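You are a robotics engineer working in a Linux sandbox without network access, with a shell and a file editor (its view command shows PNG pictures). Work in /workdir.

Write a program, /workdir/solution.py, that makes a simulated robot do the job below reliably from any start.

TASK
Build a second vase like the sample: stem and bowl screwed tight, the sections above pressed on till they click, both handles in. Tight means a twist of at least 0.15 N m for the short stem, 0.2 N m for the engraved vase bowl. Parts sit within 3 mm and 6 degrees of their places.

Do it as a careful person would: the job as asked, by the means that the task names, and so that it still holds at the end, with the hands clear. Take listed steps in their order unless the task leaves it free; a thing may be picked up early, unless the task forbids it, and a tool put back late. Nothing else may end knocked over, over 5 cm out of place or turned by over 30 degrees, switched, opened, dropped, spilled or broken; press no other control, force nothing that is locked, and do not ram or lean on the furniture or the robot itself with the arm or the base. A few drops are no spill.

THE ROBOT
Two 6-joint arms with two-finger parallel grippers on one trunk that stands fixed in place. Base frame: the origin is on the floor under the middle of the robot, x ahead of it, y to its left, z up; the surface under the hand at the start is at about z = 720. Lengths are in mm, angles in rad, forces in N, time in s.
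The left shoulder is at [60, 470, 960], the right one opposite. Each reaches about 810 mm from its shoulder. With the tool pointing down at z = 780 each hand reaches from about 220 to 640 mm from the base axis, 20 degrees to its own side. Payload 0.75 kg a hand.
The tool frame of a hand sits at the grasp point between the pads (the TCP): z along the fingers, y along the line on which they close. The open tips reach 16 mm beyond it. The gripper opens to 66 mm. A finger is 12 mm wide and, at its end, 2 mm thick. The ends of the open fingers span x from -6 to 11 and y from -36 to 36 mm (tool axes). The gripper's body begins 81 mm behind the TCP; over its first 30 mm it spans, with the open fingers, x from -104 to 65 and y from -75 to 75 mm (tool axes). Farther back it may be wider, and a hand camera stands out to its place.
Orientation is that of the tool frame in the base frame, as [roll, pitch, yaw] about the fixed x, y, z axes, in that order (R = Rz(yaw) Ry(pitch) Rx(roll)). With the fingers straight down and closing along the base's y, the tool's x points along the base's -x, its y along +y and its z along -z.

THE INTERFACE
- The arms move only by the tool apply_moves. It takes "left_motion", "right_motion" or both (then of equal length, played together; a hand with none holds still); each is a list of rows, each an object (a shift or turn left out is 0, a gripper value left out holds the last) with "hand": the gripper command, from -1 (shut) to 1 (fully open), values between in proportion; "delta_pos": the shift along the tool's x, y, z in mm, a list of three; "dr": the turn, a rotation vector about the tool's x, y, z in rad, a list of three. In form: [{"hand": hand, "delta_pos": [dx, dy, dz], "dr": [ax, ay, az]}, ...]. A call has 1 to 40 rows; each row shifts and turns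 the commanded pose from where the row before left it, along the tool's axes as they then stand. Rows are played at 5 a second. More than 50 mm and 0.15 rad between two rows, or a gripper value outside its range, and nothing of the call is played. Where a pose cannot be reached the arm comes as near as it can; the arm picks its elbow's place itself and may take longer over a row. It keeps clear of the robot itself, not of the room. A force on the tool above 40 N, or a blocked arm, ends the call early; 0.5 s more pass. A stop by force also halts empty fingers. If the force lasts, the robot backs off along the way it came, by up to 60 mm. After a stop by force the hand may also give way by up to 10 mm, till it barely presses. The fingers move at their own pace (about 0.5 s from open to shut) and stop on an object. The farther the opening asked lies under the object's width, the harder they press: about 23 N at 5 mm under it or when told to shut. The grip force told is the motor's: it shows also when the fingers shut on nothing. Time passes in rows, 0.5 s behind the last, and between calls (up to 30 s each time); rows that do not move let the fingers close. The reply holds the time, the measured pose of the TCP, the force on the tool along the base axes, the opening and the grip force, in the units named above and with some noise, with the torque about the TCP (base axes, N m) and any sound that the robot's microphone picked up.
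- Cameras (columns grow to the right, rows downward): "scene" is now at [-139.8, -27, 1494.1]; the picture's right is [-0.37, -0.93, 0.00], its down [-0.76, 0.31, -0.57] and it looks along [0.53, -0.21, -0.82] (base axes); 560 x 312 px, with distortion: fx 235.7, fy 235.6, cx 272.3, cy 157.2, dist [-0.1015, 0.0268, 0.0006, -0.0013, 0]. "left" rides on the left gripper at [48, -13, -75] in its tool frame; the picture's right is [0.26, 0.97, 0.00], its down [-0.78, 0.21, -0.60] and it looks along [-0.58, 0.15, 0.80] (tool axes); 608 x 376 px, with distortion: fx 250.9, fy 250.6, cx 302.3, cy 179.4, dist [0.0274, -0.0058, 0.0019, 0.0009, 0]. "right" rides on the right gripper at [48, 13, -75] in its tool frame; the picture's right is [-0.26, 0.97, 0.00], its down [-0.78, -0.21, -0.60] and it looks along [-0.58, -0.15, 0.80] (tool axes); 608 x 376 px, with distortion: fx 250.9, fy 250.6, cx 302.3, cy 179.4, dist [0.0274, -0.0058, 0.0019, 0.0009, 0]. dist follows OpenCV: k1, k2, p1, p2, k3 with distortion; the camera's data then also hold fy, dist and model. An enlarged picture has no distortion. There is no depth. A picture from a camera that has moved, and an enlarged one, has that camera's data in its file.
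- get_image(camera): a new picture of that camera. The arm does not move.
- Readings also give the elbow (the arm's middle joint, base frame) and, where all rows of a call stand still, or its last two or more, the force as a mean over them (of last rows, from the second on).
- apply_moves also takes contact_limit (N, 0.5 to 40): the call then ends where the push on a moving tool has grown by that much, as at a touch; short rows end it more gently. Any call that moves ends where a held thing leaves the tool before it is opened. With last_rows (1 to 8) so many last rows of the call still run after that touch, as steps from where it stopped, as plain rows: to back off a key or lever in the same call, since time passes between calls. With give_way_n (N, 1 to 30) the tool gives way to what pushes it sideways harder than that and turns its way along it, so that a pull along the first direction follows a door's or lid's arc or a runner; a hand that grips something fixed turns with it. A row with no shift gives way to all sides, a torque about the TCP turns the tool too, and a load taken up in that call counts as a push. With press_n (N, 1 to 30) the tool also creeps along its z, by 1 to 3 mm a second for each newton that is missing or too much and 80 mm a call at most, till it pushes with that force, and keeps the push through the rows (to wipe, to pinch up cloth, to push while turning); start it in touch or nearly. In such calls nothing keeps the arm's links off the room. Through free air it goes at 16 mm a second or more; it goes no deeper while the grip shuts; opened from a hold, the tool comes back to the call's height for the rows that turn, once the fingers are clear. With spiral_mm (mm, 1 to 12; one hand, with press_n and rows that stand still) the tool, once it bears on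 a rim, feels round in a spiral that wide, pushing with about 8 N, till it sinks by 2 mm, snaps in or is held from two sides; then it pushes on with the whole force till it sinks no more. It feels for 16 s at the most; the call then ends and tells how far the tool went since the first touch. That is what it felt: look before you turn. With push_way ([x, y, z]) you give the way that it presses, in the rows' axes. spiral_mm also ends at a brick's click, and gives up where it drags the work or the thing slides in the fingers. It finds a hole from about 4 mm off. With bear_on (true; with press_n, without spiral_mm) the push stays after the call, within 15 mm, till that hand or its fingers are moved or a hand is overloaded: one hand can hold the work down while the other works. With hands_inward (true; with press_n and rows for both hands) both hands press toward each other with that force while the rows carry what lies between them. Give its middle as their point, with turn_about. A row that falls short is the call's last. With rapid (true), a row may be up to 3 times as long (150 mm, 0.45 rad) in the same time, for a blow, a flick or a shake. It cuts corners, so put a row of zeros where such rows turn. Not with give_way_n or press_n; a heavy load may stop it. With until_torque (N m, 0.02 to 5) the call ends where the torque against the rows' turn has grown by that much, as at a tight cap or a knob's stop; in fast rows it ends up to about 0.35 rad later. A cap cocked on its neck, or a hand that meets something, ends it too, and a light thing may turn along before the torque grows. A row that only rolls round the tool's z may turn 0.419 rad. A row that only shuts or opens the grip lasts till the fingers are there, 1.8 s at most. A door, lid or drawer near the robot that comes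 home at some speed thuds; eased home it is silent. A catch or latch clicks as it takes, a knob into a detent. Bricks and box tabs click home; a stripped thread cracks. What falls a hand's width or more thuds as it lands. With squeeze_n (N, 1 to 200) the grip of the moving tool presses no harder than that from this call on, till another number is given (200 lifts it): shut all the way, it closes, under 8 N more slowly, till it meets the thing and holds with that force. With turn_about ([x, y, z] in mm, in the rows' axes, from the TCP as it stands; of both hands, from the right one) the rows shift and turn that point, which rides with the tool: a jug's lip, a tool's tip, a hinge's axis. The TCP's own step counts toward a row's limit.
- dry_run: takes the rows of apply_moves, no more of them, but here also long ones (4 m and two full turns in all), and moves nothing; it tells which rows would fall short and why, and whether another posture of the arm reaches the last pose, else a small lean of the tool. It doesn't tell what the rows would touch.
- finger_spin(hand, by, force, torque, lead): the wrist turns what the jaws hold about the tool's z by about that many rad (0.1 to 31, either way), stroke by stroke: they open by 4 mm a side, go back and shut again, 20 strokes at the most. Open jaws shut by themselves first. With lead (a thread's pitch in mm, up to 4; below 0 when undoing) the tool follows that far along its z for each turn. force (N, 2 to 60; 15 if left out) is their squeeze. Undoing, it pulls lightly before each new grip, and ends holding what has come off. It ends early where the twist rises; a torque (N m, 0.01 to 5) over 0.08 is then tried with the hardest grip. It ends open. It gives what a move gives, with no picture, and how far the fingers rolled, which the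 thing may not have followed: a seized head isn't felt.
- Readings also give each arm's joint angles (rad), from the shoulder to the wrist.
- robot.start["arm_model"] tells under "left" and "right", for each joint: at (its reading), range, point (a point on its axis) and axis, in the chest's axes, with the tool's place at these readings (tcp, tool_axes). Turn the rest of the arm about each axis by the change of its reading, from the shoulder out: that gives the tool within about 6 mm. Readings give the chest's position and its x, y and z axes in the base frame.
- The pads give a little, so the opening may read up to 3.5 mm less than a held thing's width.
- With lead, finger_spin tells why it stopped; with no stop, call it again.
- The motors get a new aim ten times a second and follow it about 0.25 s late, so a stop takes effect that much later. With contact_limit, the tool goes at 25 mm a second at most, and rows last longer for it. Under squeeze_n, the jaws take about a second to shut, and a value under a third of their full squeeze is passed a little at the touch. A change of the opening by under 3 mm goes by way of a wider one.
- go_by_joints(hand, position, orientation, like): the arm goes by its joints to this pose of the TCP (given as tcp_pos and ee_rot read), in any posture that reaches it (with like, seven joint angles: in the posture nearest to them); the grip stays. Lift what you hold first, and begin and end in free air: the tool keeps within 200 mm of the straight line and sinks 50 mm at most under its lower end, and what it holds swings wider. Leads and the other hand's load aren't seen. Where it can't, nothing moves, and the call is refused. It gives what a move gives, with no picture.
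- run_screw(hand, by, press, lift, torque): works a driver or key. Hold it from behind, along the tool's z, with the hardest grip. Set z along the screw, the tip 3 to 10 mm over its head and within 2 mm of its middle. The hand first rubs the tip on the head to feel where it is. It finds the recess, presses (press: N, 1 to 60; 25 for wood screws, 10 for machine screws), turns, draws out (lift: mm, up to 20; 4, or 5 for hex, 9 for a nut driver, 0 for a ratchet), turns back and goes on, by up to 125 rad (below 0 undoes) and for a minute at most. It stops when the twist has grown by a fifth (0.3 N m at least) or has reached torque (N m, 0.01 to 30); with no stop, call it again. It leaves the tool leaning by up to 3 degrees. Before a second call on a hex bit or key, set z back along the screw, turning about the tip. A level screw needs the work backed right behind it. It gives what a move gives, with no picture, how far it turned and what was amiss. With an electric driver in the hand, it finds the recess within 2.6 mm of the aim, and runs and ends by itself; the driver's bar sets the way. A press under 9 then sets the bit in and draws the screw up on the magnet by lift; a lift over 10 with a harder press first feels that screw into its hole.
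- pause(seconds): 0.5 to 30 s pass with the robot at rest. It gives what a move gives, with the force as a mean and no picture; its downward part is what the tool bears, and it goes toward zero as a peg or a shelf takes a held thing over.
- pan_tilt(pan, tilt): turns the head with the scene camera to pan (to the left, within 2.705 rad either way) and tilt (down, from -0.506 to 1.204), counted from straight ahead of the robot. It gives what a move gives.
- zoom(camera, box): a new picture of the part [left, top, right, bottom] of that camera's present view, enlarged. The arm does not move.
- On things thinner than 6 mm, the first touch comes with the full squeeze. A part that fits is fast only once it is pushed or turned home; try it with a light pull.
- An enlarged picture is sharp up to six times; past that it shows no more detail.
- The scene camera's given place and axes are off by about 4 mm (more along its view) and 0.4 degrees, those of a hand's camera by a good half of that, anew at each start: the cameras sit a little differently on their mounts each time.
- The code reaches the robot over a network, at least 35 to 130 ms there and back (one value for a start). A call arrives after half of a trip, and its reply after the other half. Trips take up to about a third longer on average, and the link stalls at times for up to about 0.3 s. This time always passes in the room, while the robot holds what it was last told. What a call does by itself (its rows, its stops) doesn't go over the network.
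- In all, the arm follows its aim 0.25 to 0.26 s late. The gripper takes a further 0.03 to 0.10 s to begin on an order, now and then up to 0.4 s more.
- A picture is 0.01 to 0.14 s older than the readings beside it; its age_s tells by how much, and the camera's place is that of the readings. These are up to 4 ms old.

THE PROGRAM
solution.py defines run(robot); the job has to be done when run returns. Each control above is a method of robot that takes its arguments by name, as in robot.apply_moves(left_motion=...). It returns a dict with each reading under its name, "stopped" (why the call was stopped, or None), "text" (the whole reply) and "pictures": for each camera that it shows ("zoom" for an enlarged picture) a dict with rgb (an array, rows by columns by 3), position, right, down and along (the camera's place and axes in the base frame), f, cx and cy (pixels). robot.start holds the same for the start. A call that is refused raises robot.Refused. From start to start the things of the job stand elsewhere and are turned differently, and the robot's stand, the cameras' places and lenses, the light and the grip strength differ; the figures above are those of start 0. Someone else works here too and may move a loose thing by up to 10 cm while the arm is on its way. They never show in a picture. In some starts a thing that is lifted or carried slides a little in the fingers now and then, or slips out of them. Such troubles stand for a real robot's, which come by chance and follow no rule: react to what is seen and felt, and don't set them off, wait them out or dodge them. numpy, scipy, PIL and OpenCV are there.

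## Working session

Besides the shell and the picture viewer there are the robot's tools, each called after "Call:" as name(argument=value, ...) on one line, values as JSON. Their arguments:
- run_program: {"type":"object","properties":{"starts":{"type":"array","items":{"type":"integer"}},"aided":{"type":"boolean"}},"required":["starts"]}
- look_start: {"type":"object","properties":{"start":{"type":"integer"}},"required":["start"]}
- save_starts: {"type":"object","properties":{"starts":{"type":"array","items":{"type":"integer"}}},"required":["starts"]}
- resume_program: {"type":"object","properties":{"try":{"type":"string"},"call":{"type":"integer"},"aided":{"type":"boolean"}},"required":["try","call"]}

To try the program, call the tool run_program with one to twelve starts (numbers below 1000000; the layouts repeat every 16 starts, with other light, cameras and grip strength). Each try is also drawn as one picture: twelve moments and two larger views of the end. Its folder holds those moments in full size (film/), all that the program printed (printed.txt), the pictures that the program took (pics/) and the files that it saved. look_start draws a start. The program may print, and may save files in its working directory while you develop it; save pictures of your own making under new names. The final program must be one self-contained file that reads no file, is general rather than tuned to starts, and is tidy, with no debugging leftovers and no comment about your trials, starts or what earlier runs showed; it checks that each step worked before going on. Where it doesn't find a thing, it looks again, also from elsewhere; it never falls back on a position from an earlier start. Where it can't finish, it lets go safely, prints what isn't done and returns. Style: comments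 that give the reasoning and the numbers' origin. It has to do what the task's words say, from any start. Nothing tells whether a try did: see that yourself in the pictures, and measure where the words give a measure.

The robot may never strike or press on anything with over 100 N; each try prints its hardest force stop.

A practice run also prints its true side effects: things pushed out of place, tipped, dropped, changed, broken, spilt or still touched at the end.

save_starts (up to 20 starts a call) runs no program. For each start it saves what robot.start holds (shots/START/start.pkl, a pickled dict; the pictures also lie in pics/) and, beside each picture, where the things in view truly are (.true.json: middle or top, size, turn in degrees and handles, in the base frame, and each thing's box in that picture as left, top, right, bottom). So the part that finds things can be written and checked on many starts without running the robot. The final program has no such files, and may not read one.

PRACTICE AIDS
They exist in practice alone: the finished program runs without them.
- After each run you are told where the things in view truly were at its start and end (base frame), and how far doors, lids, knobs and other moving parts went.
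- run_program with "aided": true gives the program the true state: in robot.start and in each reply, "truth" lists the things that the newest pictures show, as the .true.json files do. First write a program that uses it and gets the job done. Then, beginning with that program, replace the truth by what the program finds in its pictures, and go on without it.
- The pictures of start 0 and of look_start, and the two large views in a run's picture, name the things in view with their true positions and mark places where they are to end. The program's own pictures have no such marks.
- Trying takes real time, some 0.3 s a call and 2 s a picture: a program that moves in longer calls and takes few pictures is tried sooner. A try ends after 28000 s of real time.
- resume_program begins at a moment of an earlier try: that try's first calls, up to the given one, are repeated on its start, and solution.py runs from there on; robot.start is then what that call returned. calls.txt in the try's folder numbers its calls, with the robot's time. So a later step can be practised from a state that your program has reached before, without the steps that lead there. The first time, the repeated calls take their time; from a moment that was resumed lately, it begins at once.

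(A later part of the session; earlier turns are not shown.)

Call:
run_program(starts=[64,65,66,67,68,69,70,71,72,73,74,75])

```text
start 64: the program ran to its end; ended at 1578 s after 766 calls; force stops 0; side effects: none; picture: runs/037_start64/film.png
truly, at the start (base frame, mm): vase foot middle [467.0, -11.0, 741.0], turned -84.0 degrees; black foot bead middle [481.0, 95.0, 725.0], turned 109.0 degrees; scroll handle middle [519.0, -257.0, 773.0], turned -98.0 degrees; scroll handle middle [464.0, -249.0, 773.0], turned -98.0 degrees; short stem middle [477.0, -99.0, 740.0], turned 179.0 degrees; engraved vase bowl middle [626.0, -154.0, 748.0], turned -176.0 degrees; copper band middle [375.0, 28.0, 731.0], turned 85.0 degrees; lugged shoulder middle [562.0, 83.0, 745.0], turned 176.0 degrees; copper collar middle [543.0, 6.0, 730.0], turned 76.0 degrees; black neck middle [503.0, 227.0, 741.0], turned 90.0 degrees; round knop middle [406.0, -151.0, 734.0], turned 1.0 degrees; fluted mouth middle [548.0, 166.0, 743.0], turned -94.0 degrees; handle block middle [493.0, -246.0, 732.0], turned -8.0 degrees; sample vase middle [605.0, -315.0, 864.0], turned -90.0 degrees; sample sign middle [525.0, -335.0, 733.0], turned -90.0 degrees; spanner middle [720.0, 100.0, 725.0], turned -85.0 degrees
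truly, at the end (base frame, mm): vase foot middle [390.0, 135.0, 741.0], turned 16.0 degrees; black foot bead middle [390.0, 134.0, 747.0], turned 168.0 degrees; scroll handle middle [372.0, 100.0, 905.0], turned -117.0 degrees; scroll handle middle [407.0, 170.0, 905.0], turned 63.0 degrees; short stem middle [390.0, 135.0, 772.0], turned -50.0 degrees; engraved vase bowl middle [390.0, 135.0, 810.0], turned 17.0 degrees; copper band middle [390.0, 135.0, 843.0], turned -88.0 degrees; lugged shoulder middle [390.0, 135.0, 873.0], turned 63.0 degrees; copper collar middle [390.0, 135.0, 902.0], turned 173.0 degrees; black neck middle [390.0, 135.0, 927.0], turned -126.0 degrees; round knop middle [390.0, 135.0, 956.0], turned -50.0 degrees; fluted mouth middle [390.0, 135.0, 986.0], turned 64.0 degrees; sample vase middle [605.0, -315.0, 864.0], turned -90.0 degrees
333 add ('band',) Trouble: the band is not where it was
The vase is built.
 766 1578 END real 2523 cpu 118

start 65: the program ran to its end; ended at 1533 s after 757 calls; force stops 0; side effects: none; picture: runs/037_start65/film.png
truly, at the start (base frame, mm): vase foot middle [375.0, -125.0, 741.0], turned 25.0 degrees; black foot bead middle [597.0, -67.0, 725.0], turned -107.0 degrees; scroll handle middle [436.0, -258.0, 773.0], turned -94.0 degrees; scroll handle middle [380.0, -254.0, 773.0], turned -94.0 degrees; short stem middle [462.0, 48.0, 740.0], turned -71.0 degrees; engraved vase bowl middle [562.0, -201.0, 748.0], turned 84.0 degrees; copper band middle [386.0, 24.0, 731.0], turned -52.0 degrees; lugged shoulder middle [405.0, 253.0, 745.0], turned 40.0 degrees; copper collar middle [531.0, 121.0, 730.0], turned 89.0 degrees; black neck middle [438.0, 173.0, 741.0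], turned -13.0 degrees; round knop middle [358.0, -329.0, 734.0], turned -109.0 degrees; fluted mouth middle [481.0, -71.0, 743.0], turned 156.0 degrees; sample vase middle [555.0, -315.0, 864.0], turned -90.0 degrees; handle block middle [409.0, -249.0, 732.0], turned -4.0 degrees; sample sign middle [475.0, -335.0, 733.0], turned -90.0 degrees; spanner middle [670.0, 100.0, 725.0], turned -85.0 degrees
truly, at the end (base frame, mm): vase foot middle [379.0, 118.0, 741.0], turned -30.0 degrees; black foot bead middle [379.0, 118.0, 747.0], turned -60.0 degrees; scroll handle middle [362.0, 84.0, 905.0], turned -115.0 degrees; scroll handle middle [397.0, 153.0, 905.0], turned 63.0 degrees; short stem middle [379.0, 118.0, 772.0], turned -28.0 degrees; engraved vase bowl middle [379.0, 118.0, 810.0], turned -36.0 degrees; copper band middle [379.0, 118.0, 843.0], turned -140.0 degrees; lugged shoulder middle [379.0, 118.0, 873.0], turned -117.0 degrees; copper collar middle [379.0, 118.0, 902.0], turned -97.0 degrees; black neck middle [379.0, 118.0, 927.0], turned -123.0 degrees; round knop middle [379.0, 118.0, 956.0], turned 6.0 degrees; fluted mouth middle [379.0, 118.0, 986.0], turned 63.0 degrees; sample vase middle [555.0, -315.0, 864.0], turned -90.0 degrees; sample sign middle [475.0, -335.0, 733.0], turned -90.0 degrees
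The vase is built.
 757 1533 END real 2327 cpu 111

start 66: the program ran to its end; ended at 1329 s after 690 calls; force stops 0; side effects: none; picture: runs/037_start66/film.png
truly, at the start (base frame, mm): vase foot middle [522.0, 40.0, 741.0], turned -105.0 degrees; black foot bead middle [336.0, -266.0, 725.0], turned 67.0 degrees; scroll handle middle [439.0, -132.0, 773.0], turned -117.0 degrees; scroll handle middle [389.0, -107.0, 773.0], turned -117.0 degrees; short stem middle [407.0, 40.0, 740.0], turned -83.0 degrees; engraved vase bowl middle [532.0, -89.0, 748.0], turned -120.0 degrees; copper band middle [323.0, 73.0, 731.0], turned -84.0 degrees; lugged shoulder middle [374.0, 284.0, 745.0], turned 25.0 degrees; copper collar middle [436.0, -21.0, 730.0], turned -113.0 degrees; black neck middle [563.0, 345.0, 741.0], turned -119.0 degrees; round knop middle [463.0, 212.0, 734.0], turned -129.0 degrees; fluted mouth middle [321.0, 197.0, 743.0], turned -86.0 degrees; handle block middle [418.0, -113.0, 732.0], turned -27.0 degrees; sample vase middle [555.0, -215.0, 864.0], turned -90.0 degrees; sample sign middle [475.0, -235.0, 733.0], turned -90.0 degrees
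truly, at the end (base frame, mm): vase foot middle [341.0, 91.0, 741.0], turned -115.0 degrees; black foot bead middle [341.0, 91.0, 747.0], turned -66.0 degrees; scroll handle middle [358.0, 126.0, 905.0], turned 64.0 degrees; scroll handle middle [325.0, 56.0, 905.0], turned -115.0 degrees; short stem middle [341.0, 91.0, 772.0], turned -56.0 degrees; engraved vase bowl middle [341.0, 91.0, 810.0], turned 76.0 degrees; copper band middle [341.0, 91.0, 843.0], turned 110.0 degrees; lugged shoulder middle [341.0, 91.0, 873.0], turned -116.0 degrees; copper collar middle [341.0, 91.0, 902.0], turned 91.0 degrees; black neck middle [341.0, 91.0, 927.0], turned 24.0 degrees; round knop middle [341.0, 91.0, 956.0], turned 30.0 degrees; fluted mouth middle [341.0, 91.0, 986.0], turned -25.0 degrees
The vase is built.
 690 1328 END real 2087 cpu 109

start 67: the program ran to its end; ended at 1398 s after 733 calls; force stops 0; side effects: none; picture: runs/037_start67/film.png
truly, at the start (base frame, mm): vase foot middle [514.0, 129.0, 741.0], turned -98.0 degrees; black foot bead middle [309.0, 87.0, 725.0], turned -171.0 degrees; scroll handle middle [357.0, -77.0, 773.0], turned -113.0 degrees; scroll handle middle [306.0, -54.0, 773.0], turned -113.0 degrees; short stem middle [265.0, 186.0, 740.0], turned -132.0 degrees; engraved vase bowl middle [326.0, -204.0, 748.0], turned -176.0 degrees; copper band middle [424.0, 104.0, 731.0], turned -172.0 degrees; lugged shoulder middle [387.0, 238.0, 745.0], turned 10.0 degrees; copper collar middle [516.0, 311.0, 730.0], turned 99.0 degrees; black neck middle [512.0, 56.0, 741.0], turned -65.0 degrees; round knop middle [437.0, 35.0, 734.0], turned -18.0 degrees; fluted mouth middle [357.0, 367.0, 743.0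], turned -163.0 degrees; sample vase middle [505.0, -165.0, 864.0], turned -90.0 degrees; sample sign middle [425.0, -185.0, 733.0], turned -90.0 degrees; handle block middle [334.0, -59.0, 732.0], turned -23.0 degrees; spanner middle [620.0, 250.0, 725.0], turned -85.0 degrees
truly, at the end (base frame, mm): vase foot middle [290.0, 91.0, 741.0], turned -156.0 degrees; black foot bead middle [289.0, 92.0, 747.0], turned -123.0 degrees; scroll handle middle [297.0, 130.0, 905.0], turned 79.0 degrees; scroll handle middle [282.0, 54.0, 905.0], turned -102.0 degrees; short stem middle [290.0, 91.0, 772.0], turned -134.0 degrees; engraved vase bowl middle [290.0, 91.0, 810.0], turned -57.0 degrees; copper band middle [290.0, 91.0, 843.0], turned 2.0 degrees; lugged shoulder middle [290.0, 91.0, 873.0], turned 79.0 degrees; copper collar middle [290.0, 91.0, 902.0], turned -114.0 degrees; black neck middle [290.0, 91.0, 927.0], turned 113.0 degrees; round knop middle [290.0, 91.0, 956.0], turned 115.0 degrees; fluted mouth middle [290.0, 91.0, 986.0], turned -11.0 degrees
62 prepare () Trouble: the foot is not where it was
The vase is built.
 733 1398 END real 2254 cpu 122

start 68: the program ran to its end; ended at 1444 s after 732 calls; force stops 0; side effects: none; picture: runs/037_start68/film.png
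truly, at the start (base frame, mm): vase foot middle [542.0, -60.0, 741.0], turned -98.0 degrees; black foot bead middle [369.0, -150.0, 725.0], turned 7.0 degrees; scroll handle middle [412.0, -259.0, 773.0], turned -68.0 degrees; scroll handle middle [360.0, -280.0, 773.0], turned -68.0 degrees; short stem middle [472.0, 12.0, 740.0], turned 69.0 degrees; engraved vase bowl middle [523.0, -163.0, 748.0], turned -157.0 degrees; copper band middle [460.0, 148.0, 731.0], turned -164.0 degrees; lugged shoulder middle [564.0, 64.0, 745.0], turned 175.0 degrees; copper collar middle [583.0, 152.0, 730.0], turned -131.0 degrees; black neck middle [342.0, 173.0, 741.0], turned 10.0 degrees; round knop middle [444.0, -106.0, 734.0], turned 89.0 degrees; fluted mouth middle [423.0, 284.0, 743.0], turned 82.0 degrees; handle block middle [383.0, -263.0, 732.0], turned 22.0 degrees; sample vase middle [555.0, -315.0, 864.0], turned -90.0 degrees; sample sign middle [475.0, -335.0, 733.0], turned -90.0 degrees; spanner middle [670.0, 100.0, 725.0], turned -85.0 degrees
truly, at the end (base frame, mm): vase foot middle [372.0, 117.0, 741.0], turned 35.0 degrees; black foot bead middle [371.0, 117.0, 747.0], turned -156.0 degrees; scroll handle middle [357.0, 81.0, 905.0], turned -113.0 degrees; scroll handle middle [387.0, 153.0, 905.0], turned 67.0 degrees; short stem middle [372.0, 117.0, 772.0], turned 96.0 degrees; engraved vase bowl middle [372.0, 117.0, 810.0], turned 47.0 degrees; copper band middle [372.0, 117.0, 843.0], turned 21.0 degrees; lugged shoulder middle [372.0, 117.0, 873.0], turned -113.0 degrees; copper collar middle [372.0, 117.0, 902.0], turned 37.0 degrees; black neck middle [372.0, 117.0, 927.0], turned -149.0 degrees; round knop middle [372.0, 117.0, 956.0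], turned 19.0 degrees; fluted mouth middle [372.0, 117.0, 986.0], turned -113.0 degrees; sample vase middle [555.0, -315.0, 864.0], turned -90.0 degrees; handle block middle [388.0, -261.0, 732.0], turned 23.0 degrees; sample sign middle [475.0, -335.0, 733.0], turned -90.0 degrees
The vase is built.
 732 1444 END real 2214 cpu 106

start 69: the program ran to its end; ended at 1355 s after 719 calls; force stops 0; side effects: none; picture: runs/037_start69/film.png
truly, at the start (base frame, mm): vase foot middle [481.0, 83.0, 741.0], turned 111.0 degrees; black foot bead middle [394.0, -99.0, 725.0], turned 18.0 degrees; scroll handle middle [439.0, -17.0, 773.0], turned -74.0 degrees; scroll handle middle [385.0, -32.0, 773.0], turned -74.0 degrees; short stem middle [373.0, 114.0, 740.0], turned 153.0 degrees; engraved vase bowl middle [514.0, 314.0, 748.0], turned 9.0 degrees; copper band middle [269.0, 177.0, 731.0], turned 57.0 degrees; lugged shoulder middle [417.0, 272.0, 745.0], turned -104.0 degrees; copper collar middle [509.0, 230.0, 730.0], turned -83.0 degrees; black neck middle [405.0, 361.0, 741.0], turned -127.0 degrees; round knop middle [290.0, 284.0, 734.0], turned -80.0 degrees; fluted mouth middle [300.0, 406.0, 743.0], turned -80.0 degrees; handle block middle [410.0, -18.0, 732.0], turned 16.0 degrees; sample vase middle [505.0, -165.0, 864.0], turned -90.0 degrees; sample sign middle [425.0, -185.0, 733.0], turned -90.0 degrees; spanner middle [620.0, 250.0, 725.0], turned -85.0 degrees
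truly, at the end (base frame, mm): vase foot middle [299.0, 58.0, 741.0], turned 135.0 degrees; black foot bead middle [298.0, 57.0, 747.0], turned -8.0 degrees; scroll handle middle [285.0, 21.0, 905.0], turned -111.0 degrees; scroll handle middle [313.0, 94.0, 905.0], turned 69.0 degrees; short stem middle [299.0, 58.0, 772.0], turned 137.0 degrees; engraved vase bowl middle [299.0, 58.0, 810.0], turned 48.0 degrees; copper band middle [299.0, 58.0, 843.0], turned -133.0 degrees; lugged shoulder middle [299.0, 58.0, 873.0], turned 69.0 degrees; copper collar middle [299.0, 58.0, 902.0], turned 74.0 degrees; black neck middle [299.0, 58.0, 927.0], turned 15.0 degrees; round knop middle [299.0, 58.0, 956.0], turned 77.0 degrees; fluted mouth middle [299.0, 58.0, 986.0], turned 70.0 degrees
The vase is built.
 719 1354 END real 2158 cpu 116

start 70: the program ran to its end; ended at 2174 s after 935 calls; force stops 0; side effects: none; picture: runs/037_start70/film.png
truly, at the start (base frame, mm): vase foot middle [422.0, -29.0, 741.0], turned -85.0 degrees; black foot bead middle [399.0, -195.0, 725.0], turned -94.0 degrees; scroll handle middle [322.0, -221.0, 773.0], turned -76.0 degrees; scroll handle middle [267.0, -235.0, 773.0], turned -76.0 degrees; short stem middle [283.0, 6.0, 740.0], turned -4.0 degrees; engraved vase bowl middle [420.0, -127.0, 748.0], turned 86.0 degrees; copper band middle [312.0, -127.0, 731.0], turned 6.0 degrees; lugged shoulder middle [381.0, 164.0, 745.0], turned 25.0 degrees; copper collar middle [319.0, -50.0, 730.0], turned 99.0 degrees; black neck middle [389.0, 39.0, 741.0], turned -113.0 degrees; fluted mouth middle [276.0, 149.0, 743.0], turned 166.0 degrees; sample vase middle [455.0, -315.0, 864.0], turned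 -90.0 degrees; handle block middle [293.0, -221.0, 732.0], turned 14.0 degrees; sample sign middle [375.0, -335.0, 733.0], turned -90.0 degrees; spanner middle [570.0, 100.0, 725.0], turned -85.0 degrees; ring punch middle [714.0, 60.0, 790.0], turned -90.0 degrees
truly, at the end (base frame, mm): vase foot middle [290.0, 108.0, 741.0], turned 0.0 degrees; black foot bead middle [290.0, 108.0, 747.0], turned 158.0 degrees; scroll handle middle [298.0, 146.0, 905.0], turned 79.0 degrees; short stem middle [290.0, 108.0, 772.0], turned 35.0 degrees; engraved vase bowl middle [290.0, 108.0, 810.0], turned -72.0 degrees; copper band middle [290.0, 108.0, 843.0], turned 9.0 degrees; lugged shoulder middle [290.0, 108.0, 873.0], turned 79.0 degrees; copper collar middle [290.0, 108.0, 902.0], turned -60.0 degrees; black neck middle [290.0, 108.0, 927.0], turned 70.0 degrees; round knop middle [290.0, 108.0, 956.0], turned -88.0 degrees; fluted mouth middle [290.0, 108.0, 986.0], turned -11.0 degrees; sample vase middle [455.0, -315.0, 864.0], turned -90.0 degrees; sample sign middle [375.0, -335.0, 733.0], turned -90.0 degrees; empty sachet middle [512.0, 552.0, 721.0], its own corners [[512.0, 591.0, 722.0], [504.0, 510.0, 721.0], [549.0, 560.0, 720.0], [549.0, 560.0, 720.0]], 100% lying open; handle block middle [296.0, -220.0, 732.0], turned 14.0 degrees
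truly, parts that move: vice screw bar turns from 0 (shut) to 200 (open) degrees: 0 at the start, 0 to 0 on the way, 0 at the end; vice jaw slides from 0 (shut) to 80 (open) mm: 0 at the start, 0 to 0 on the way, 0 at the end
59 prepare () Trouble: the foot is not where it was
668 add_handle (2,) Trouble: the pictures do not show the vase and its part where they should be
724 add_handle (2,) Trouble: the pictures do not show the vase and its part where they should be
777 inspect () Trouble: a handle is not in its socket
Trouble: cannot find: handle
Trouble: cannot find: handle
Trouble: cannot find: handle
Not done: check the vase
 935 2174 END real 3226 cpu 176

start 71: the program ran to its end; ended at 1357 s after 696 calls; force stops 0; side effects: none; picture: runs/037_start71/film.png
truly, at the start (base frame, mm): vase foot middle [397.0, 107.0, 741.0], turned 58.0 degrees; black foot bead middle [490.0, 86.0, 725.0], turned 131.0 degrees; scroll handle middle [345.0, -68.0, 773.0], turned -101.0 degrees; scroll handle middle [290.0, -58.0, 773.0], turned -101.0 degrees; short stem middle [263.0, 46.0, 740.0], turned -37.0 degrees; engraved vase bowl middle [465.0, -10.0, 748.0], turned -42.0 degrees; copper band middle [279.0, 235.0, 731.0], turned 143.0 degrees; lugged shoulder middle [382.0, 458.0, 745.0], turned 88.0 degrees; copper collar middle [330.0, 356.0, 730.0], turned 100.0 degrees; black neck middle [425.0, 195.0, 741.0], turned -110.0 degrees; round knop middle [286.0, 106.0, 734.0], turned -37.0 degrees; fluted mouth middle [414.0, 284.0, 743.0], turned 3.0 degrees; sample vase middle [455.0, -165.0, 864.0], turned -90.0 degrees; handle block middle [319.0, -56.0, 732.0], turned -11.0 degrees; sample sign middle [375.0, -185.0, 733.0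], turned -90.0 degrees; spanner middle [570.0, 250.0, 725.0], turned -85.0 degrees
truly, at the end (base frame, mm): vase foot middle [359.0, 103.0, 741.0], turned 137.0 degrees; black foot bead middle [359.0, 103.0, 747.0], turned -151.0 degrees; scroll handle middle [376.0, 138.0, 905.0], turned 64.0 degrees; scroll handle middle [342.0, 68.0, 905.0], turned -116.0 degrees; short stem middle [359.0, 103.0, 772.0], turned -7.0 degrees; engraved vase bowl middle [359.0, 103.0, 810.0], turned 87.0 degrees; copper band middle [359.0, 103.0, 843.0], turned -42.0 degrees; lugged shoulder middle [359.0, 103.0, 873.0], turned -116.0 degrees; copper collar middle [359.0, 103.0, 902.0], turned -99.0 degrees; black neck middle [359.0, 103.0, 927.0], turned 4.0 degrees; round knop middle [359.0, 103.0, 956.0], turned 94.0 degrees; fluted mouth middle [359.0, 103.0, 986.0], turned 154.0 degrees
The vase is built.
 696 1357 END real 2238 cpu 115

start 72: the program ran to its end; ended at 1366 s after 719 calls; force stops 0; side effects: none; picture: runs/037_start72/film.png
truly, at the start (base frame, mm): vase foot middle [487.0, 88.0, 741.0], turned 175.0 degrees; black foot bead middle [445.0, -11.0, 725.0], turned 63.0 degrees; scroll handle middle [400.0, -97.0, 773.0], turned -89.0 degrees; scroll handle middle [344.0, -99.0, 773.0], turned -89.0 degrees; short stem middle [318.0, 49.0, 740.0], turned 122.0 degrees; engraved vase bowl middle [580.0, 238.0, 748.0], turned 124.0 degrees; copper band middle [377.0, 254.0, 731.0], turned -149.0 degrees; lugged shoulder middle [464.0, 341.0, 745.0], turned 2.0 degrees; copper collar middle [507.0, 254.0, 730.0], turned 3.0 degrees; black neck middle [558.0, 313.0, 741.0], turned -14.0 degrees; round knop middle [412.0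, 135.0, 734.0], turned -158.0 degrees; fluted mouth middle [447.0, 442.0, 743.0], turned -94.0 degrees; handle block middle [372.0, -91.0, 732.0], turned 1.0 degrees; sample vase middle [555.0, -165.0, 864.0], turned -90.0 degrees; sample sign middle [475.0, -185.0, 733.0], turned -90.0 degrees; spanner middle [670.0, 250.0, 725.0], turned -85.0 degrees
truly, at the end (base frame, mm): vase foot middle [342.0, 114.0, 741.0], turned -143.0 degrees; black foot bead middle [342.0, 113.0, 747.0], turned 37.0 degrees; scroll handle middle [352.0, 152.0, 905.0], turned 75.0 degrees; scroll handle middle [332.0, 77.0, 905.0], turned -106.0 degrees; short stem middle [342.0, 114.0, 772.0], turned 166.0 degrees; engraved vase bowl middle [342.0, 114.0, 810.0], turned -175.0 degrees; copper band middle [342.0, 114.0, 843.0], turned 17.0 degrees; lugged shoulder middle [342.0, 114.0, 873.0], turned 75.0 degrees; copper collar middle [342.0, 114.0, 902.0], turned -179.0 degrees; black neck middle [342.0, 114.0, 927.0], turned 149.0 degrees; round knop middle [342.0, 114.0, 956.0], turned -15.0 degrees; fluted mouth middle [342.0, 114.0, 986.0], turned 31.0 degrees
70 prepare () Trouble: the knop is not where it was
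The vase is built.
 719 1366 END real 2278 cpu 124

start 73: the program ran to its end; ended at 1487 s after 787 calls; force stops 0; side effects: none; picture: runs/037_start73/film.png
truly, at the start (base frame, mm): vase foot middle [492.0, -8.0, 741.0], turned -171.0 degrees; black foot bead middle [347.0, 34.0, 725.0], turned -19.0 degrees; scroll handle middle [406.0, -140.0, 773.0], turned -76.0 degrees; scroll handle middle [351.0, -153.0, 773.0], turned -76.0 degrees; short stem middle [338.0, 100.0, 740.0], turned 7.0 degrees; engraved vase bowl middle [581.0, -91.0, 748.0], turned -170.0 degrees; copper band middle [562.0, 96.0, 731.0], turned -146.0 degrees; lugged shoulder middle [462.0, 230.0, 745.0], turned 137.0 degrees; copper collar middle [395.0, 110.0, 730.0], turned 171.0 degrees; black neck middle [508.0, 368.0, 741.0], turned 54.0 degrees; round knop middle [405.0, 52.0, 734.0], turned 80.0 degrees; fluted mouth middle [401.0, 331.0, 743.0], turned 122.0 degrees; handle block middle [377.0, -140.0, 732.0], turned 14.0 degrees; sample vase middle [555.0, -215.0, 864.0], turned -90.0 degrees; sample sign middle [475.0, -235.0, 733.0], turned -90.0 degrees; spanner middle [670.0, 200.0, 725.0], turned -85.0 degrees
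truly, at the end (base frame, mm): vase foot middle [359.0, 127.0, 741.0], turned -16.0 degrees; black foot bead middle [359.0, 126.0, 747.0], turned 3.0 degrees; scroll handle middle [366.0, 165.0, 905.0], turned 80.0 degrees; scroll handle middle [352.0, 89.0, 905.0], turned -100.0 degrees; short stem middle [359.0, 127.0, 772.0], turned -21.0 degrees; engraved vase bowl middle [359.0, 127.0, 810.0], turned 30.0 degrees; copper band middle [359.0, 127.0, 843.0], turned 63.0 degrees; lugged shoulder middle [359.0, 127.0, 873.0], turned -100.0 degrees; copper collar middle [359.0, 127.0, 902.0], turned 22.0 degrees; black neck middle [359.0, 127.0, 927.0], turned -140.0 degrees; round knop middle [359.0, 127.0, 956.0], turned -101.0 degrees; fluted mouth middle [359.0, 127.0, 986.0], turned -55.0 degrees
The vase is built.
 787 1487 END real 2248 cpu 115

start 74: the program ran to its end; ended at 645 s after 311 calls; force stops 0; side effects: none; picture: runs/037_start74/film.png
truly, at the start (base frame, mm): vase foot middle [437.0, 90.0, 741.0], turned 53.0 degrees; black foot bead middle [239.0, 37.0, 725.0], turned 172.0 degrees; scroll handle middle [292.0, -97.0, 773.0], turned -82.0 degrees; scroll handle middle [237.0, -105.0, 773.0], turned -82.0 degrees; short stem middle [401.0, 187.0, 740.0], turned 153.0 degrees; engraved vase bowl middle [407.0, -30.0, 748.0], turned -25.0 degrees; copper band middle [282.0, 256.0, 731.0], turned 8.0 degrees; lugged shoulder middle [462.0, 316.0, 745.0], turned 24.0 degrees; copper collar middle [328.0, 141.0, 730.0], turned 117.0 degrees; black neck middle [253.0, 186.0, 741.0], turned -65.0 degrees; round knop middle [305.0, 52.0, 734.0], turned -128.0 degrees; fluted mouth middle [365.0, 432.0, 743.0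], turned -55.0 degrees; sample vase middle [455.0, -165.0, 864.0], turned -90.0 degrees; handle block middle [264.0, -94.0, 732.0], turned 8.0 degrees; sample sign middle [375.0, -185.0, 733.0], turned -90.0 degrees; spanner middle [570.0, 250.0, 725.0], turned -85.0 degrees
truly, at the end (base frame, mm): vase foot middle [345.0, 127.0, 741.0], turned 54.0 degrees; black foot bead middle [239.0, 37.0, 725.0], turned 172.0 degrees; scroll handle middle [292.0, -97.0, 773.0], turned -82.0 degrees; scroll handle middle [237.0, -105.0, 773.0], turned -82.0 degrees; short stem middle [401.0, 187.0, 740.0], turned 153.0 degrees; engraved vase bowl middle [407.0, -30.0, 748.0], turned -25.0 degrees; copper band middle [282.0, 256.0, 731.0], turned 8.0 degrees; lugged shoulder middle [462.0, 316.0, 745.0], turned 24.0 degrees; copper collar middle [322.0, -12.0, 730.0], turned 114.0 degrees; black neck middle [253.0, 186.0, 741.0], turned -65.0 degrees; round knop middle [305.0, 52.0, 734.0], turned -128.0 degrees; fluted mouth middle [365.0, 432.0, 743.0], turned -55.0 degrees; sample vase middle [455.0, -165.0, 864.0], turned -90.0 degrees
70 prepare () Trouble: the foot is not where it was
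122 add ('bead',) Trouble: something is in the way of the left hand
143 add ('bead',) Trouble: something is in the way of the left hand
164 add ('bead',) Trouble: something is in the way of the left hand
185 add ('bead',) Trouble: something is in the way of the left hand
207 add ('bead',) Trouble: something is in the way of the left hand
228 add ('bead',) Trouble: something is in the way of the left hand
247 add ('bead',) Trouble: something is in the way of the left hand
267 add ('bead',) Trouble: something is in the way of the left hand
287 add ('bead',) Trouble: something is in the way of the left hand
308 add ('bead',) Trouble: something is in the way of the left hand
Not done: put on the bead; put on the stem; screw the stem tight; put on the bowl; screw the bowl tight; put on the band; put on the shoulder; put on the collar; put on the neck; put on the knop; put on the mouth; put in the first handle; put in the second handle; put the block back; check the vase
 311  645 END real 963 cpu 73

start 75: the program ran to its end; ended at 1642 s after 840 calls; force stops 0; side effects: none; picture: runs/037_start75/film.png
truly, at the start (base frame, mm): vase foot middle [489.0, 54.0, 741.0], turned 155.0 degrees; black foot bead middle [419.0, -56.0, 725.0], turned 16.0 degrees; scroll handle middle [473.0, -171.0, 773.0], turned -101.0 degrees; scroll handle middle [418.0, -160.0, 773.0], turned -101.0 degrees; short stem middle [364.0, 46.0, 740.0], turned 151.0 degrees; engraved vase bowl middle [337.0, -75.0, 748.0], turned -80.0 degrees; copper band middle [321.0, 170.0, 731.0], turned -178.0 degrees; lugged shoulder middle [342.0, 297.0, 745.0], turned 166.0 degrees; copper collar middle [488.0, 253.0, 730.0], turned 162.0 degrees; black neck middle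 [425.0, 292.0, 741.0], turned -142.0 degrees; round knop middle [485.0, -60.0, 734.0], turned 23.0 degrees; fluted mouth middle [436.0, 182.0, 743.0], turned 166.0 degrees; handle block middle [447.0, -158.0, 732.0], turned -11.0 degrees; sample vase middle [505.0, -265.0, 864.0], turned -90.0 degrees; sample sign middle [425.0, -285.0, 733.0], turned -90.0 degrees; spanner middle [620.0, 150.0, 725.0], turned -85.0 degrees
truly, at the end (base frame, mm): vase foot middle [343.0, 123.0, 741.0], turned -136.0 degrees; black foot bead middle [343.0, 123.0, 747.0], turned -9.0 degrees; scroll handle middle [355.0, 160.0, 905.0], turned 72.0 degrees; scroll handle middle [330.0, 86.0, 905.0], turned -108.0 degrees; short stem middle [343.0, 123.0, 772.0], turned -163.0 degrees; engraved vase bowl middle [343.0, 123.0, 810.0], turned 73.0 degrees; copper band middle [343.0, 123.0, 843.0], turned 10.0 degrees; lugged shoulder middle [343.0, 123.0, 873.0], turned -108.0 degrees; copper collar middle [343.0, 123.0, 902.0], turned -64.0 degrees; black neck middle [343.0, 123.0, 927.0], turned 22.0 degrees; round knop middle [343.0, 123.0, 956.0], turned -68.0 degrees; fluted mouth middle [343.0, 123.0, 986.0], turned -18.0 degrees; sample vase middle [505.0, -265.0, 864.0], turned -90.0 degrees; sample sign middle [425.0, -285.0, 733.0], turned -90.0 degrees
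598 add ('mouth',) Trouble: something is in the way of the left hand
The vase is built.
 840 1642 END real 2492 cpu 122
```

```bash
cd /workdir; grep -n 'STEP\|TROUBLE' runs/037_start74/log.txt | cut -c1-200 | head -20; awk '/STEP 2/{f=1} f' runs/037_start74/log.txt | head -60 | cut -c1-230
```

```text
1:   0    0 STEP 0 find the kit real 0
21:  45  152 STEP 1 prepare the site real 263
34:  70  201  TROUBLE the foot is not where it was seize < seize < take < move < prepare < logged
60: 111  294 STEP 2 put on the bead real 523
65: 122  312  TROUBLE something is in the way of the left hand lower < lower < seize < seize < take < fetch
82: 143  347  TROUBLE something is in the way of the left hand lower < lower < seize < seize < take < fetch
99: 164  384  TROUBLE something is in the way of the left hand lower < lower < seize < seize < take < fetch
116: 185  420  TROUBLE something is in the way of the left hand lower < lower < seize < seize < take < fetch
133: 207  458  TROUBLE something is in the way of the left hand lower < lower < seize < seize < take < fetch
150: 228  493  TROUBLE something is in the way of the left hand lower < lower < seize < seize < take < fetch
167: 247  527  TROUBLE something is in the way of the left hand lower < lower < seize < seize < take < fetch
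184: 267  562  TROUBLE something is in the way of the left hand lower < lower < seize < seize < take < fetch
201: 287  596  TROUBLE something is in the way of the left hand lower < lower < seize < seize < take < move
218: 308  632  TROUBLE something is in the way of the left hand lower < lower < seize < seize < take < fetch
 111  294 STEP 2 put on the bead real 523
 111  294   take bead left lean -0.40 cost 1.5
 113  301    confirm bead True match 0.54 moved [ 1.9  0.9 -2. ] err 
 117  307       settle 4 calls [-0.43 -0.13 -1.1 ] [ 0.2  0.2 -0.3] elbow 1.39
 122  312       lower 12.6 [-0.31 -0.75  2.25] F [-1.7  6.5 13.8]
 122  312  TROUBLE something is in the way of the left hand lower < lower < seize < seize < take < fetch
 122  312  RECOVER
 131  324    confirm sample True match 0.59 moved [-0.  0.  0.] err 
 131  324    confirm sign True match 1.04 moved [-0.  0.  0.] err 
 131  324    confirm stem True match 0.78 moved [ 0.  0. -0.] err 
 131  324    confirm band True match 0.80 moved [ 0.  0. -0.] err 
 131  324    confirm neck True match 0.77 moved [ 0.  0. -0.] err 
 131  324    confirm bowl True match 0.74 moved [-0. -0.  0.] err 
 131  324    confirm collar True match 0.70 moved [0. 0. 0.] err 
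 131  324    confirm mouth True match 0.68 moved [ 0.2 -0.  -0.2] err 
 131  324    confirm shoulder True match 0.69 moved [-0. -0.  0.] err 
 131  324    confirm knop True match 0.70 moved [0.1 0.  0. ] err 
 131  324    confirm foot True match 0.79 moved [-2.  -1.4 -0.5] err 
 131  324   take bead left lean -0.40 cost 1.5
 134  337    confirm bead True match 0.58 moved [-0.1 -0.1  0.2] err 
 137  342       settle 3 calls [-0.07 -0.53 -1.76] [0.2 0.2 0.1] elbow 1.39
 143  347       lower 13.3 [ 0.96 -1.68  2.22] F [-0.4  4.7 15.6]
 143  347  TROUBLE something is in the way of the left hand lower < lower < seize < seize < take < fetch
 143  347  RECOVER
 153  361    confirm sample True match 0.59 moved [ 0.1 -0.  -0.1] err 
 153  361    confirm sign True match 1.04 moved [ 0. -0. -0.] err 
 153  361    confirm stem True match 0.79 moved [ 0. -0.  0.] err 
 153  361    confirm band True match 0.81 moved [-0.  -0.   0.1] err 
 153  361    confirm neck True match 0.78 moved [-0. -0. -0.] err 
 153  361    confirm bowl True match 0.74 moved [-0.  0.  0.] err 
 153  361    confirm collar True match 0.72 moved [-0. -0.  0.] err 
 153  361    confirm mouth True match 0.68 moved [-0.  -0.   0.1] err 
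 153  361    confirm shoulder True match 0.66 moved [-0.  -0.1  0.1] err 
 153  361    confirm knop True match 0.70 moved [-0.1 -0.  -0. ] err 
 153  361    confirm foot True match 0.79 moved [-0.1 -0.   0.1] err 
 153  361   take bead left lean -0.40 cost 1.6
 156  374    confirm bead True match 0.56 moved [ 0.  -0.3 -0. ] err 
 159  379       settle 3 calls [ 0.29 -0.   -0.44] [ 0.1  0.1 -0.1] elbow 1.46
 164  384       lower 12.0 [ 0.45 -1.56  2.46] F [ 0.8  2.6 13.3]
 164  384  TROUBLE something is in the way of the left hand lower < lower < seize < seize < take < fetch
 164  384  RECOVER
 173  396    confirm sample True match 0.58 moved [-0.1  0.   0.1] err 
 173  396    confirm sign True match 1.04 moved [-0. -0.  0.] err 
 173  396    confirm stem True match 0.79 moved [-0.1 -0.   0. ] err 
 173  396    confirm band True match 0.81 moved [-0.  0.  0.] err 
 173  396    confirm neck True match 0.78 moved [-0. -0.  0.] err 
 173  396    confirm bowl True match 0.74 moved [ 0.1  0.  -0.1] err 
 173  396    confirm collar True match 0.69 moved [ 0.  0. -0.] err 
 173  396    confirm mouth True match 0.70 moved [-0.1 -0.1  0.1] err 
 173  396    confirm shoulder True match 0.66 moved [ 0.   0.1 -0.1] err 
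 173  396    confirm knop True match 0.70 moved [-0. -0. -0.] err 
 173  396    confirm foot True match 0.79 moved [-0.   0.   0.1] err 
 173  396   take bead left lean -0.40 cost 1.7
 176  409    confirm bead True match 0.59 moved [ 0.1  0.3 -0.1] err 
 179  414       settle 3 calls [ 0.24  0.   -2.06] [ 0.2  0.1 -0.1] elbow 1.39
 185  420       lower 13.6 [ 0.56 -1.9   2.15] F [ 0.3  5.3 14.2]
 185  420  TROUBLE something is in the way of the left hand lower < lower < seize < seize < take < fetch
 185  420  RECOVER
 194  432    confirm sample True match 0.59 moved [ 0. -0. -0.] err 
 194  432    confirm sign True match 1.04 moved [-0.  0.  0.] err 
```

```bash
cd /workdir; awk '/STEP 14/{f=1} f' runs/037_start70/log.txt | grep -v 'confirm\|joint' | cut -c1-250 | head -120
```

```text
 640 1297 STEP 14 put in the second handle real 2075
 641 1304    watch right True moved far 241 slope 0.31
 642 1304    lug error 0.00
 645 1319    watch right True moved far 241 slope 0.16
 648 1320     observe first vase 694:0.87 top 38:0.63 fing 0.43 vase [-0.9  0.   0.2] cam [-2.4  0.6 -0.9] rel [0.14 0.14] z 244.0 tilt 0.7
 652 1327       settle 4 calls [ 0.24  0.29 -0.07] [-0.1  0.  -0.1] elbow 1.38
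 654 1329       lower 7.1 [ 0.27 -0.65 -0.16] F [ 0.3 -0.7  0.6]
 655 1333       close gap 53.8 of 52.1 hold [  4.05  -3.69 294.58]
 656 1338       orbit 3.2 [-2.5  -4.4  -3.97] F [ 2.3 -3.   2.1] tz 0.22 gap 50.9
 661 1347    watch right True moved far 240 slope 0.29
 662 1347    lug error 0.48
 665 1358    watch right True moved far 240 slope 0.16
 668 1360     observe first vase 816:0.41 top 106:0.47 fing 0.50 vase [ 7.1 -6.3 -1.3] cam [ 5.4  9.  -2.2]
 668 1360  TROUBLE the pictures do not show the vase and its part where they should be observe < observe < grip_top < turn_vase < add_handle < logged
 668 1360  RECOVER
 680 1396    watch right True moved far 238 slope 0.28
 681 1396    lug error -0.04
 684 1410    watch right True moved far 241 slope 0.15
 687 1412     observe first vase 720:0.78 top 89:0.58 fing 0.55 vase [-0.7 -0.1  1.2] cam [-0.6  3.  -2.3] rel [0.85 0.61] z 243.3 tilt 0.8
 693 1421       settle 6 calls [-0.   -0.05  0.96] [-0.1  0.   0.1] elbow 1.35
 695 1423       lower 6.0 [ 0.36 -0.26 -0.43] F [ 0.  -0.1  0.3]
 696 1427       close gap 53.2 of 52.1 hold [ -2.68  -2.07 293.48]
 697 1428       orbit 0.5 [-0.48  0.28 -0.9 ] F [-0.7 -0.9  1.3] tz 0.18 gap 51.4
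 702 1436    watch right True moved far 239 slope 0.29
 703 1436    lug error 0.15
 703 1436   take handle right lean 0.55 cost 1.5
 709 1454       settle 3 calls [-0.47  0.2  -0.38] [0.1 0.2 0. ] elbow 2.25
 712 1457       lower 16.4 [-1.13  0.03 -0.26] F [ 0.2 -0.5  1.4]
 713 1459       close gap 7.1 of 7.3 hold [39.8   0.27 78.06]
 715 1462       block match 0.82 z 5
 715 1462       block match 0.04 z 23
 716 1470       skim 92 load height 39 max 182 end 182
 720 1493    watch left True moved far 239 slope 0.29
 721 1493       regard 0.81 [-13.39   0.16   4.41] [ -0.4 -12.4  -1.6]
 724 1496    lug error 0.18
 724 1496     observe first vase 929:0.45 top 87:0.23 fing 0.51 part 253:0.53 slid [0. 0. 0.] vase [ 8.1 -1.   1. ] cam [-0.3  8.8  0.2]
 724 1496  TROUBLE the pictures do not show the vase and its part where they should be observe < observe < insert < add_handle < logged
 724 1496  RECOVER
 726 1506       skim 14 load height 169 max 183 end 183
 727 1509    watch left True stays far 247 slope 0.27
 728 1509       regard 0.71 [-0.35 -0.47  4.46] [ 0.8 -3.   4.1]
 731 1511    lug error -0.20
 731 1511     observe first vase 890:0.79 top 65:0.43 fing 0.34 part 213:0.56 slid [ 0.6  0.3 -3.8] vase [-5.2  2.2 -1.3] cam [ 1.2 -3.4  3.8] rel [  4.56 -22.92] z 172.1 tilt 1.7
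 748 1544       settle 17 calls [-0.12 -0.18 -2.28] [ 0.  -0.4  0.2] elbow 0.95
 750 1544     observe  vase 851:0.87 top 58:0.50 fing 0.49 part 221:0.66 slid [ 0.8 -0.1  1.5] vase [0.2 0.7 0.8] cam [ 1.8 -3.7  4.3] rel [-0.61 -0.77] z 158.0 tilt 0.9
 759 1560       settle 9 calls [-0.11  0.26  0.72] [-0.3  0.2  0. ] elbow 1.00
 761 1560     observe  vase 847:0.85 top 61:0.48 fing 0.51 part 234:0.69 slid [ 0.2 -0.2 -0.4] vase [ 0.3 -0.4 -0.1] cam [ 1.9 -3.4  4.4] rel [-0.58 -0.05] z 157.9 tilt 1.3
 767 1568       lower 13.6 [-0.03  0.53  0.46] F [-0.8 -1.   1.4]
 769 1568     observe  vase 854:0.87 top 51:0.53 fing 0.45 part 185:0.70 slid [ 1.4  0.9 -1.6] vase [-0.   0.1  0.6] cam [ 2.1 -3.6  5.2] rel [-1.95 -1.02] z 145.2 tilt 0.5
 771 1572 # apply_moves heard: thud, thud
 772 1575 # apply_moves heard: thud
 772 1575 STEP 15 put the block back real 2483
 772 1575 STEP 16 check the vase real 2483
 777 1594    lug error -0.04
 777 1594  TROUBLE a handle is not in its socket inspect < logged
 777 1594  RECOVER
 783 1594    seek found [] missing ['handle']
 783 1594    on top set() match 0.02
 783 1594    seek found [] missing ['handle']
 786 1614    seek found [] missing ['handle']
 788 1620    seek found [] missing ['handle']
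 791 1637    seek found [] missing ['handle']
 794 1652    seek found [] missing ['handle']
 796 1657    seek found [] missing ['handle']
 799 1672    seek found [] missing ['handle']
 802 1689    seek found [] missing ['handle']
 805 1703    seek found [] missing ['handle']
 809 1720    seek found [] missing ['handle']
 811 1727    seek found [] missing ['handle']
 814 1740    seek found [] missing ['handle']
 816 1745    seek found [] missing ['handle']
 819 1760    seek found [] missing ['handle']
 822 1774    seek found [] missing ['handle']
 825 1786    seek found [] missing ['handle']
 828 1801    seek found [] missing ['handle']
 828 1801    truth of missing handle {}
 828 1801  RECOVER
 835 1810    seek found [] missing ['handle']
 835 1810    on top set() match 0.02
 835 1810    seek found [] missing ['handle']
 838 1825    seek found [] missing ['handle']
 842 1843    seek found [] missing ['handle']
 845 1858    seek found [] missing ['handle']
 847 1861    seek found [] missing ['handle']
 849 1866    seek found [] missing ['handle']
 851 1874    seek found [] missing ['handle']
 855 1891    seek found [] missing ['handle']
 859 1906    seek found [] missing ['handle']
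 862 1916    seek found [] missing ['handle']
 866 1934    seek found [] missing ['handle']
 871 1954    seek found [] missing ['handle']
 873 1962    seek found [] missing ['handle']
 875 1970    seek found [] missing ['handle']
 877 1979    seek found [] missing ['handle']
 879 1986    seek found [] missing ['handle']
 882 1996    seek found [] missing ['handle']
 882 1996    truth of missing handle {}
 882 1996  RECOVER
 889 2001    seek found [] missing ['handle']
 889 2001    on top set() match 0.02
 889 2001    seek found [] missing ['handle']
 892 2015    seek found [] missing ['handle']
 894 2018    seek found [] missing ['handle']
 896 2021    seek found [] missing ['handle']
 900 2036    seek found [] missing ['handle']
 904 2051    seek found [] missing ['handle']
 908 2069    seek found [] missing ['handle']
 910 2076    seek found [] missing ['handle']
 913 2087    seek found [] missing ['handle']
 915 2093    seek found [] missing ['handle']
 918 2105    seek found [] missing ['handle']
 921 2116    seek found [] missing ['handle']
 923 2120    seek found [] missing ['handle']
 926 2133    seek found [] missing ['handle']
 929 2147    seek found [] missing ['handle']
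 932 2157    seek found [] missing ['handle']
 934 2165    seek found [] missing ['handle']
 934 2165    truth of missing handle {}
 935 2174 END real 3226 cpu 176
```

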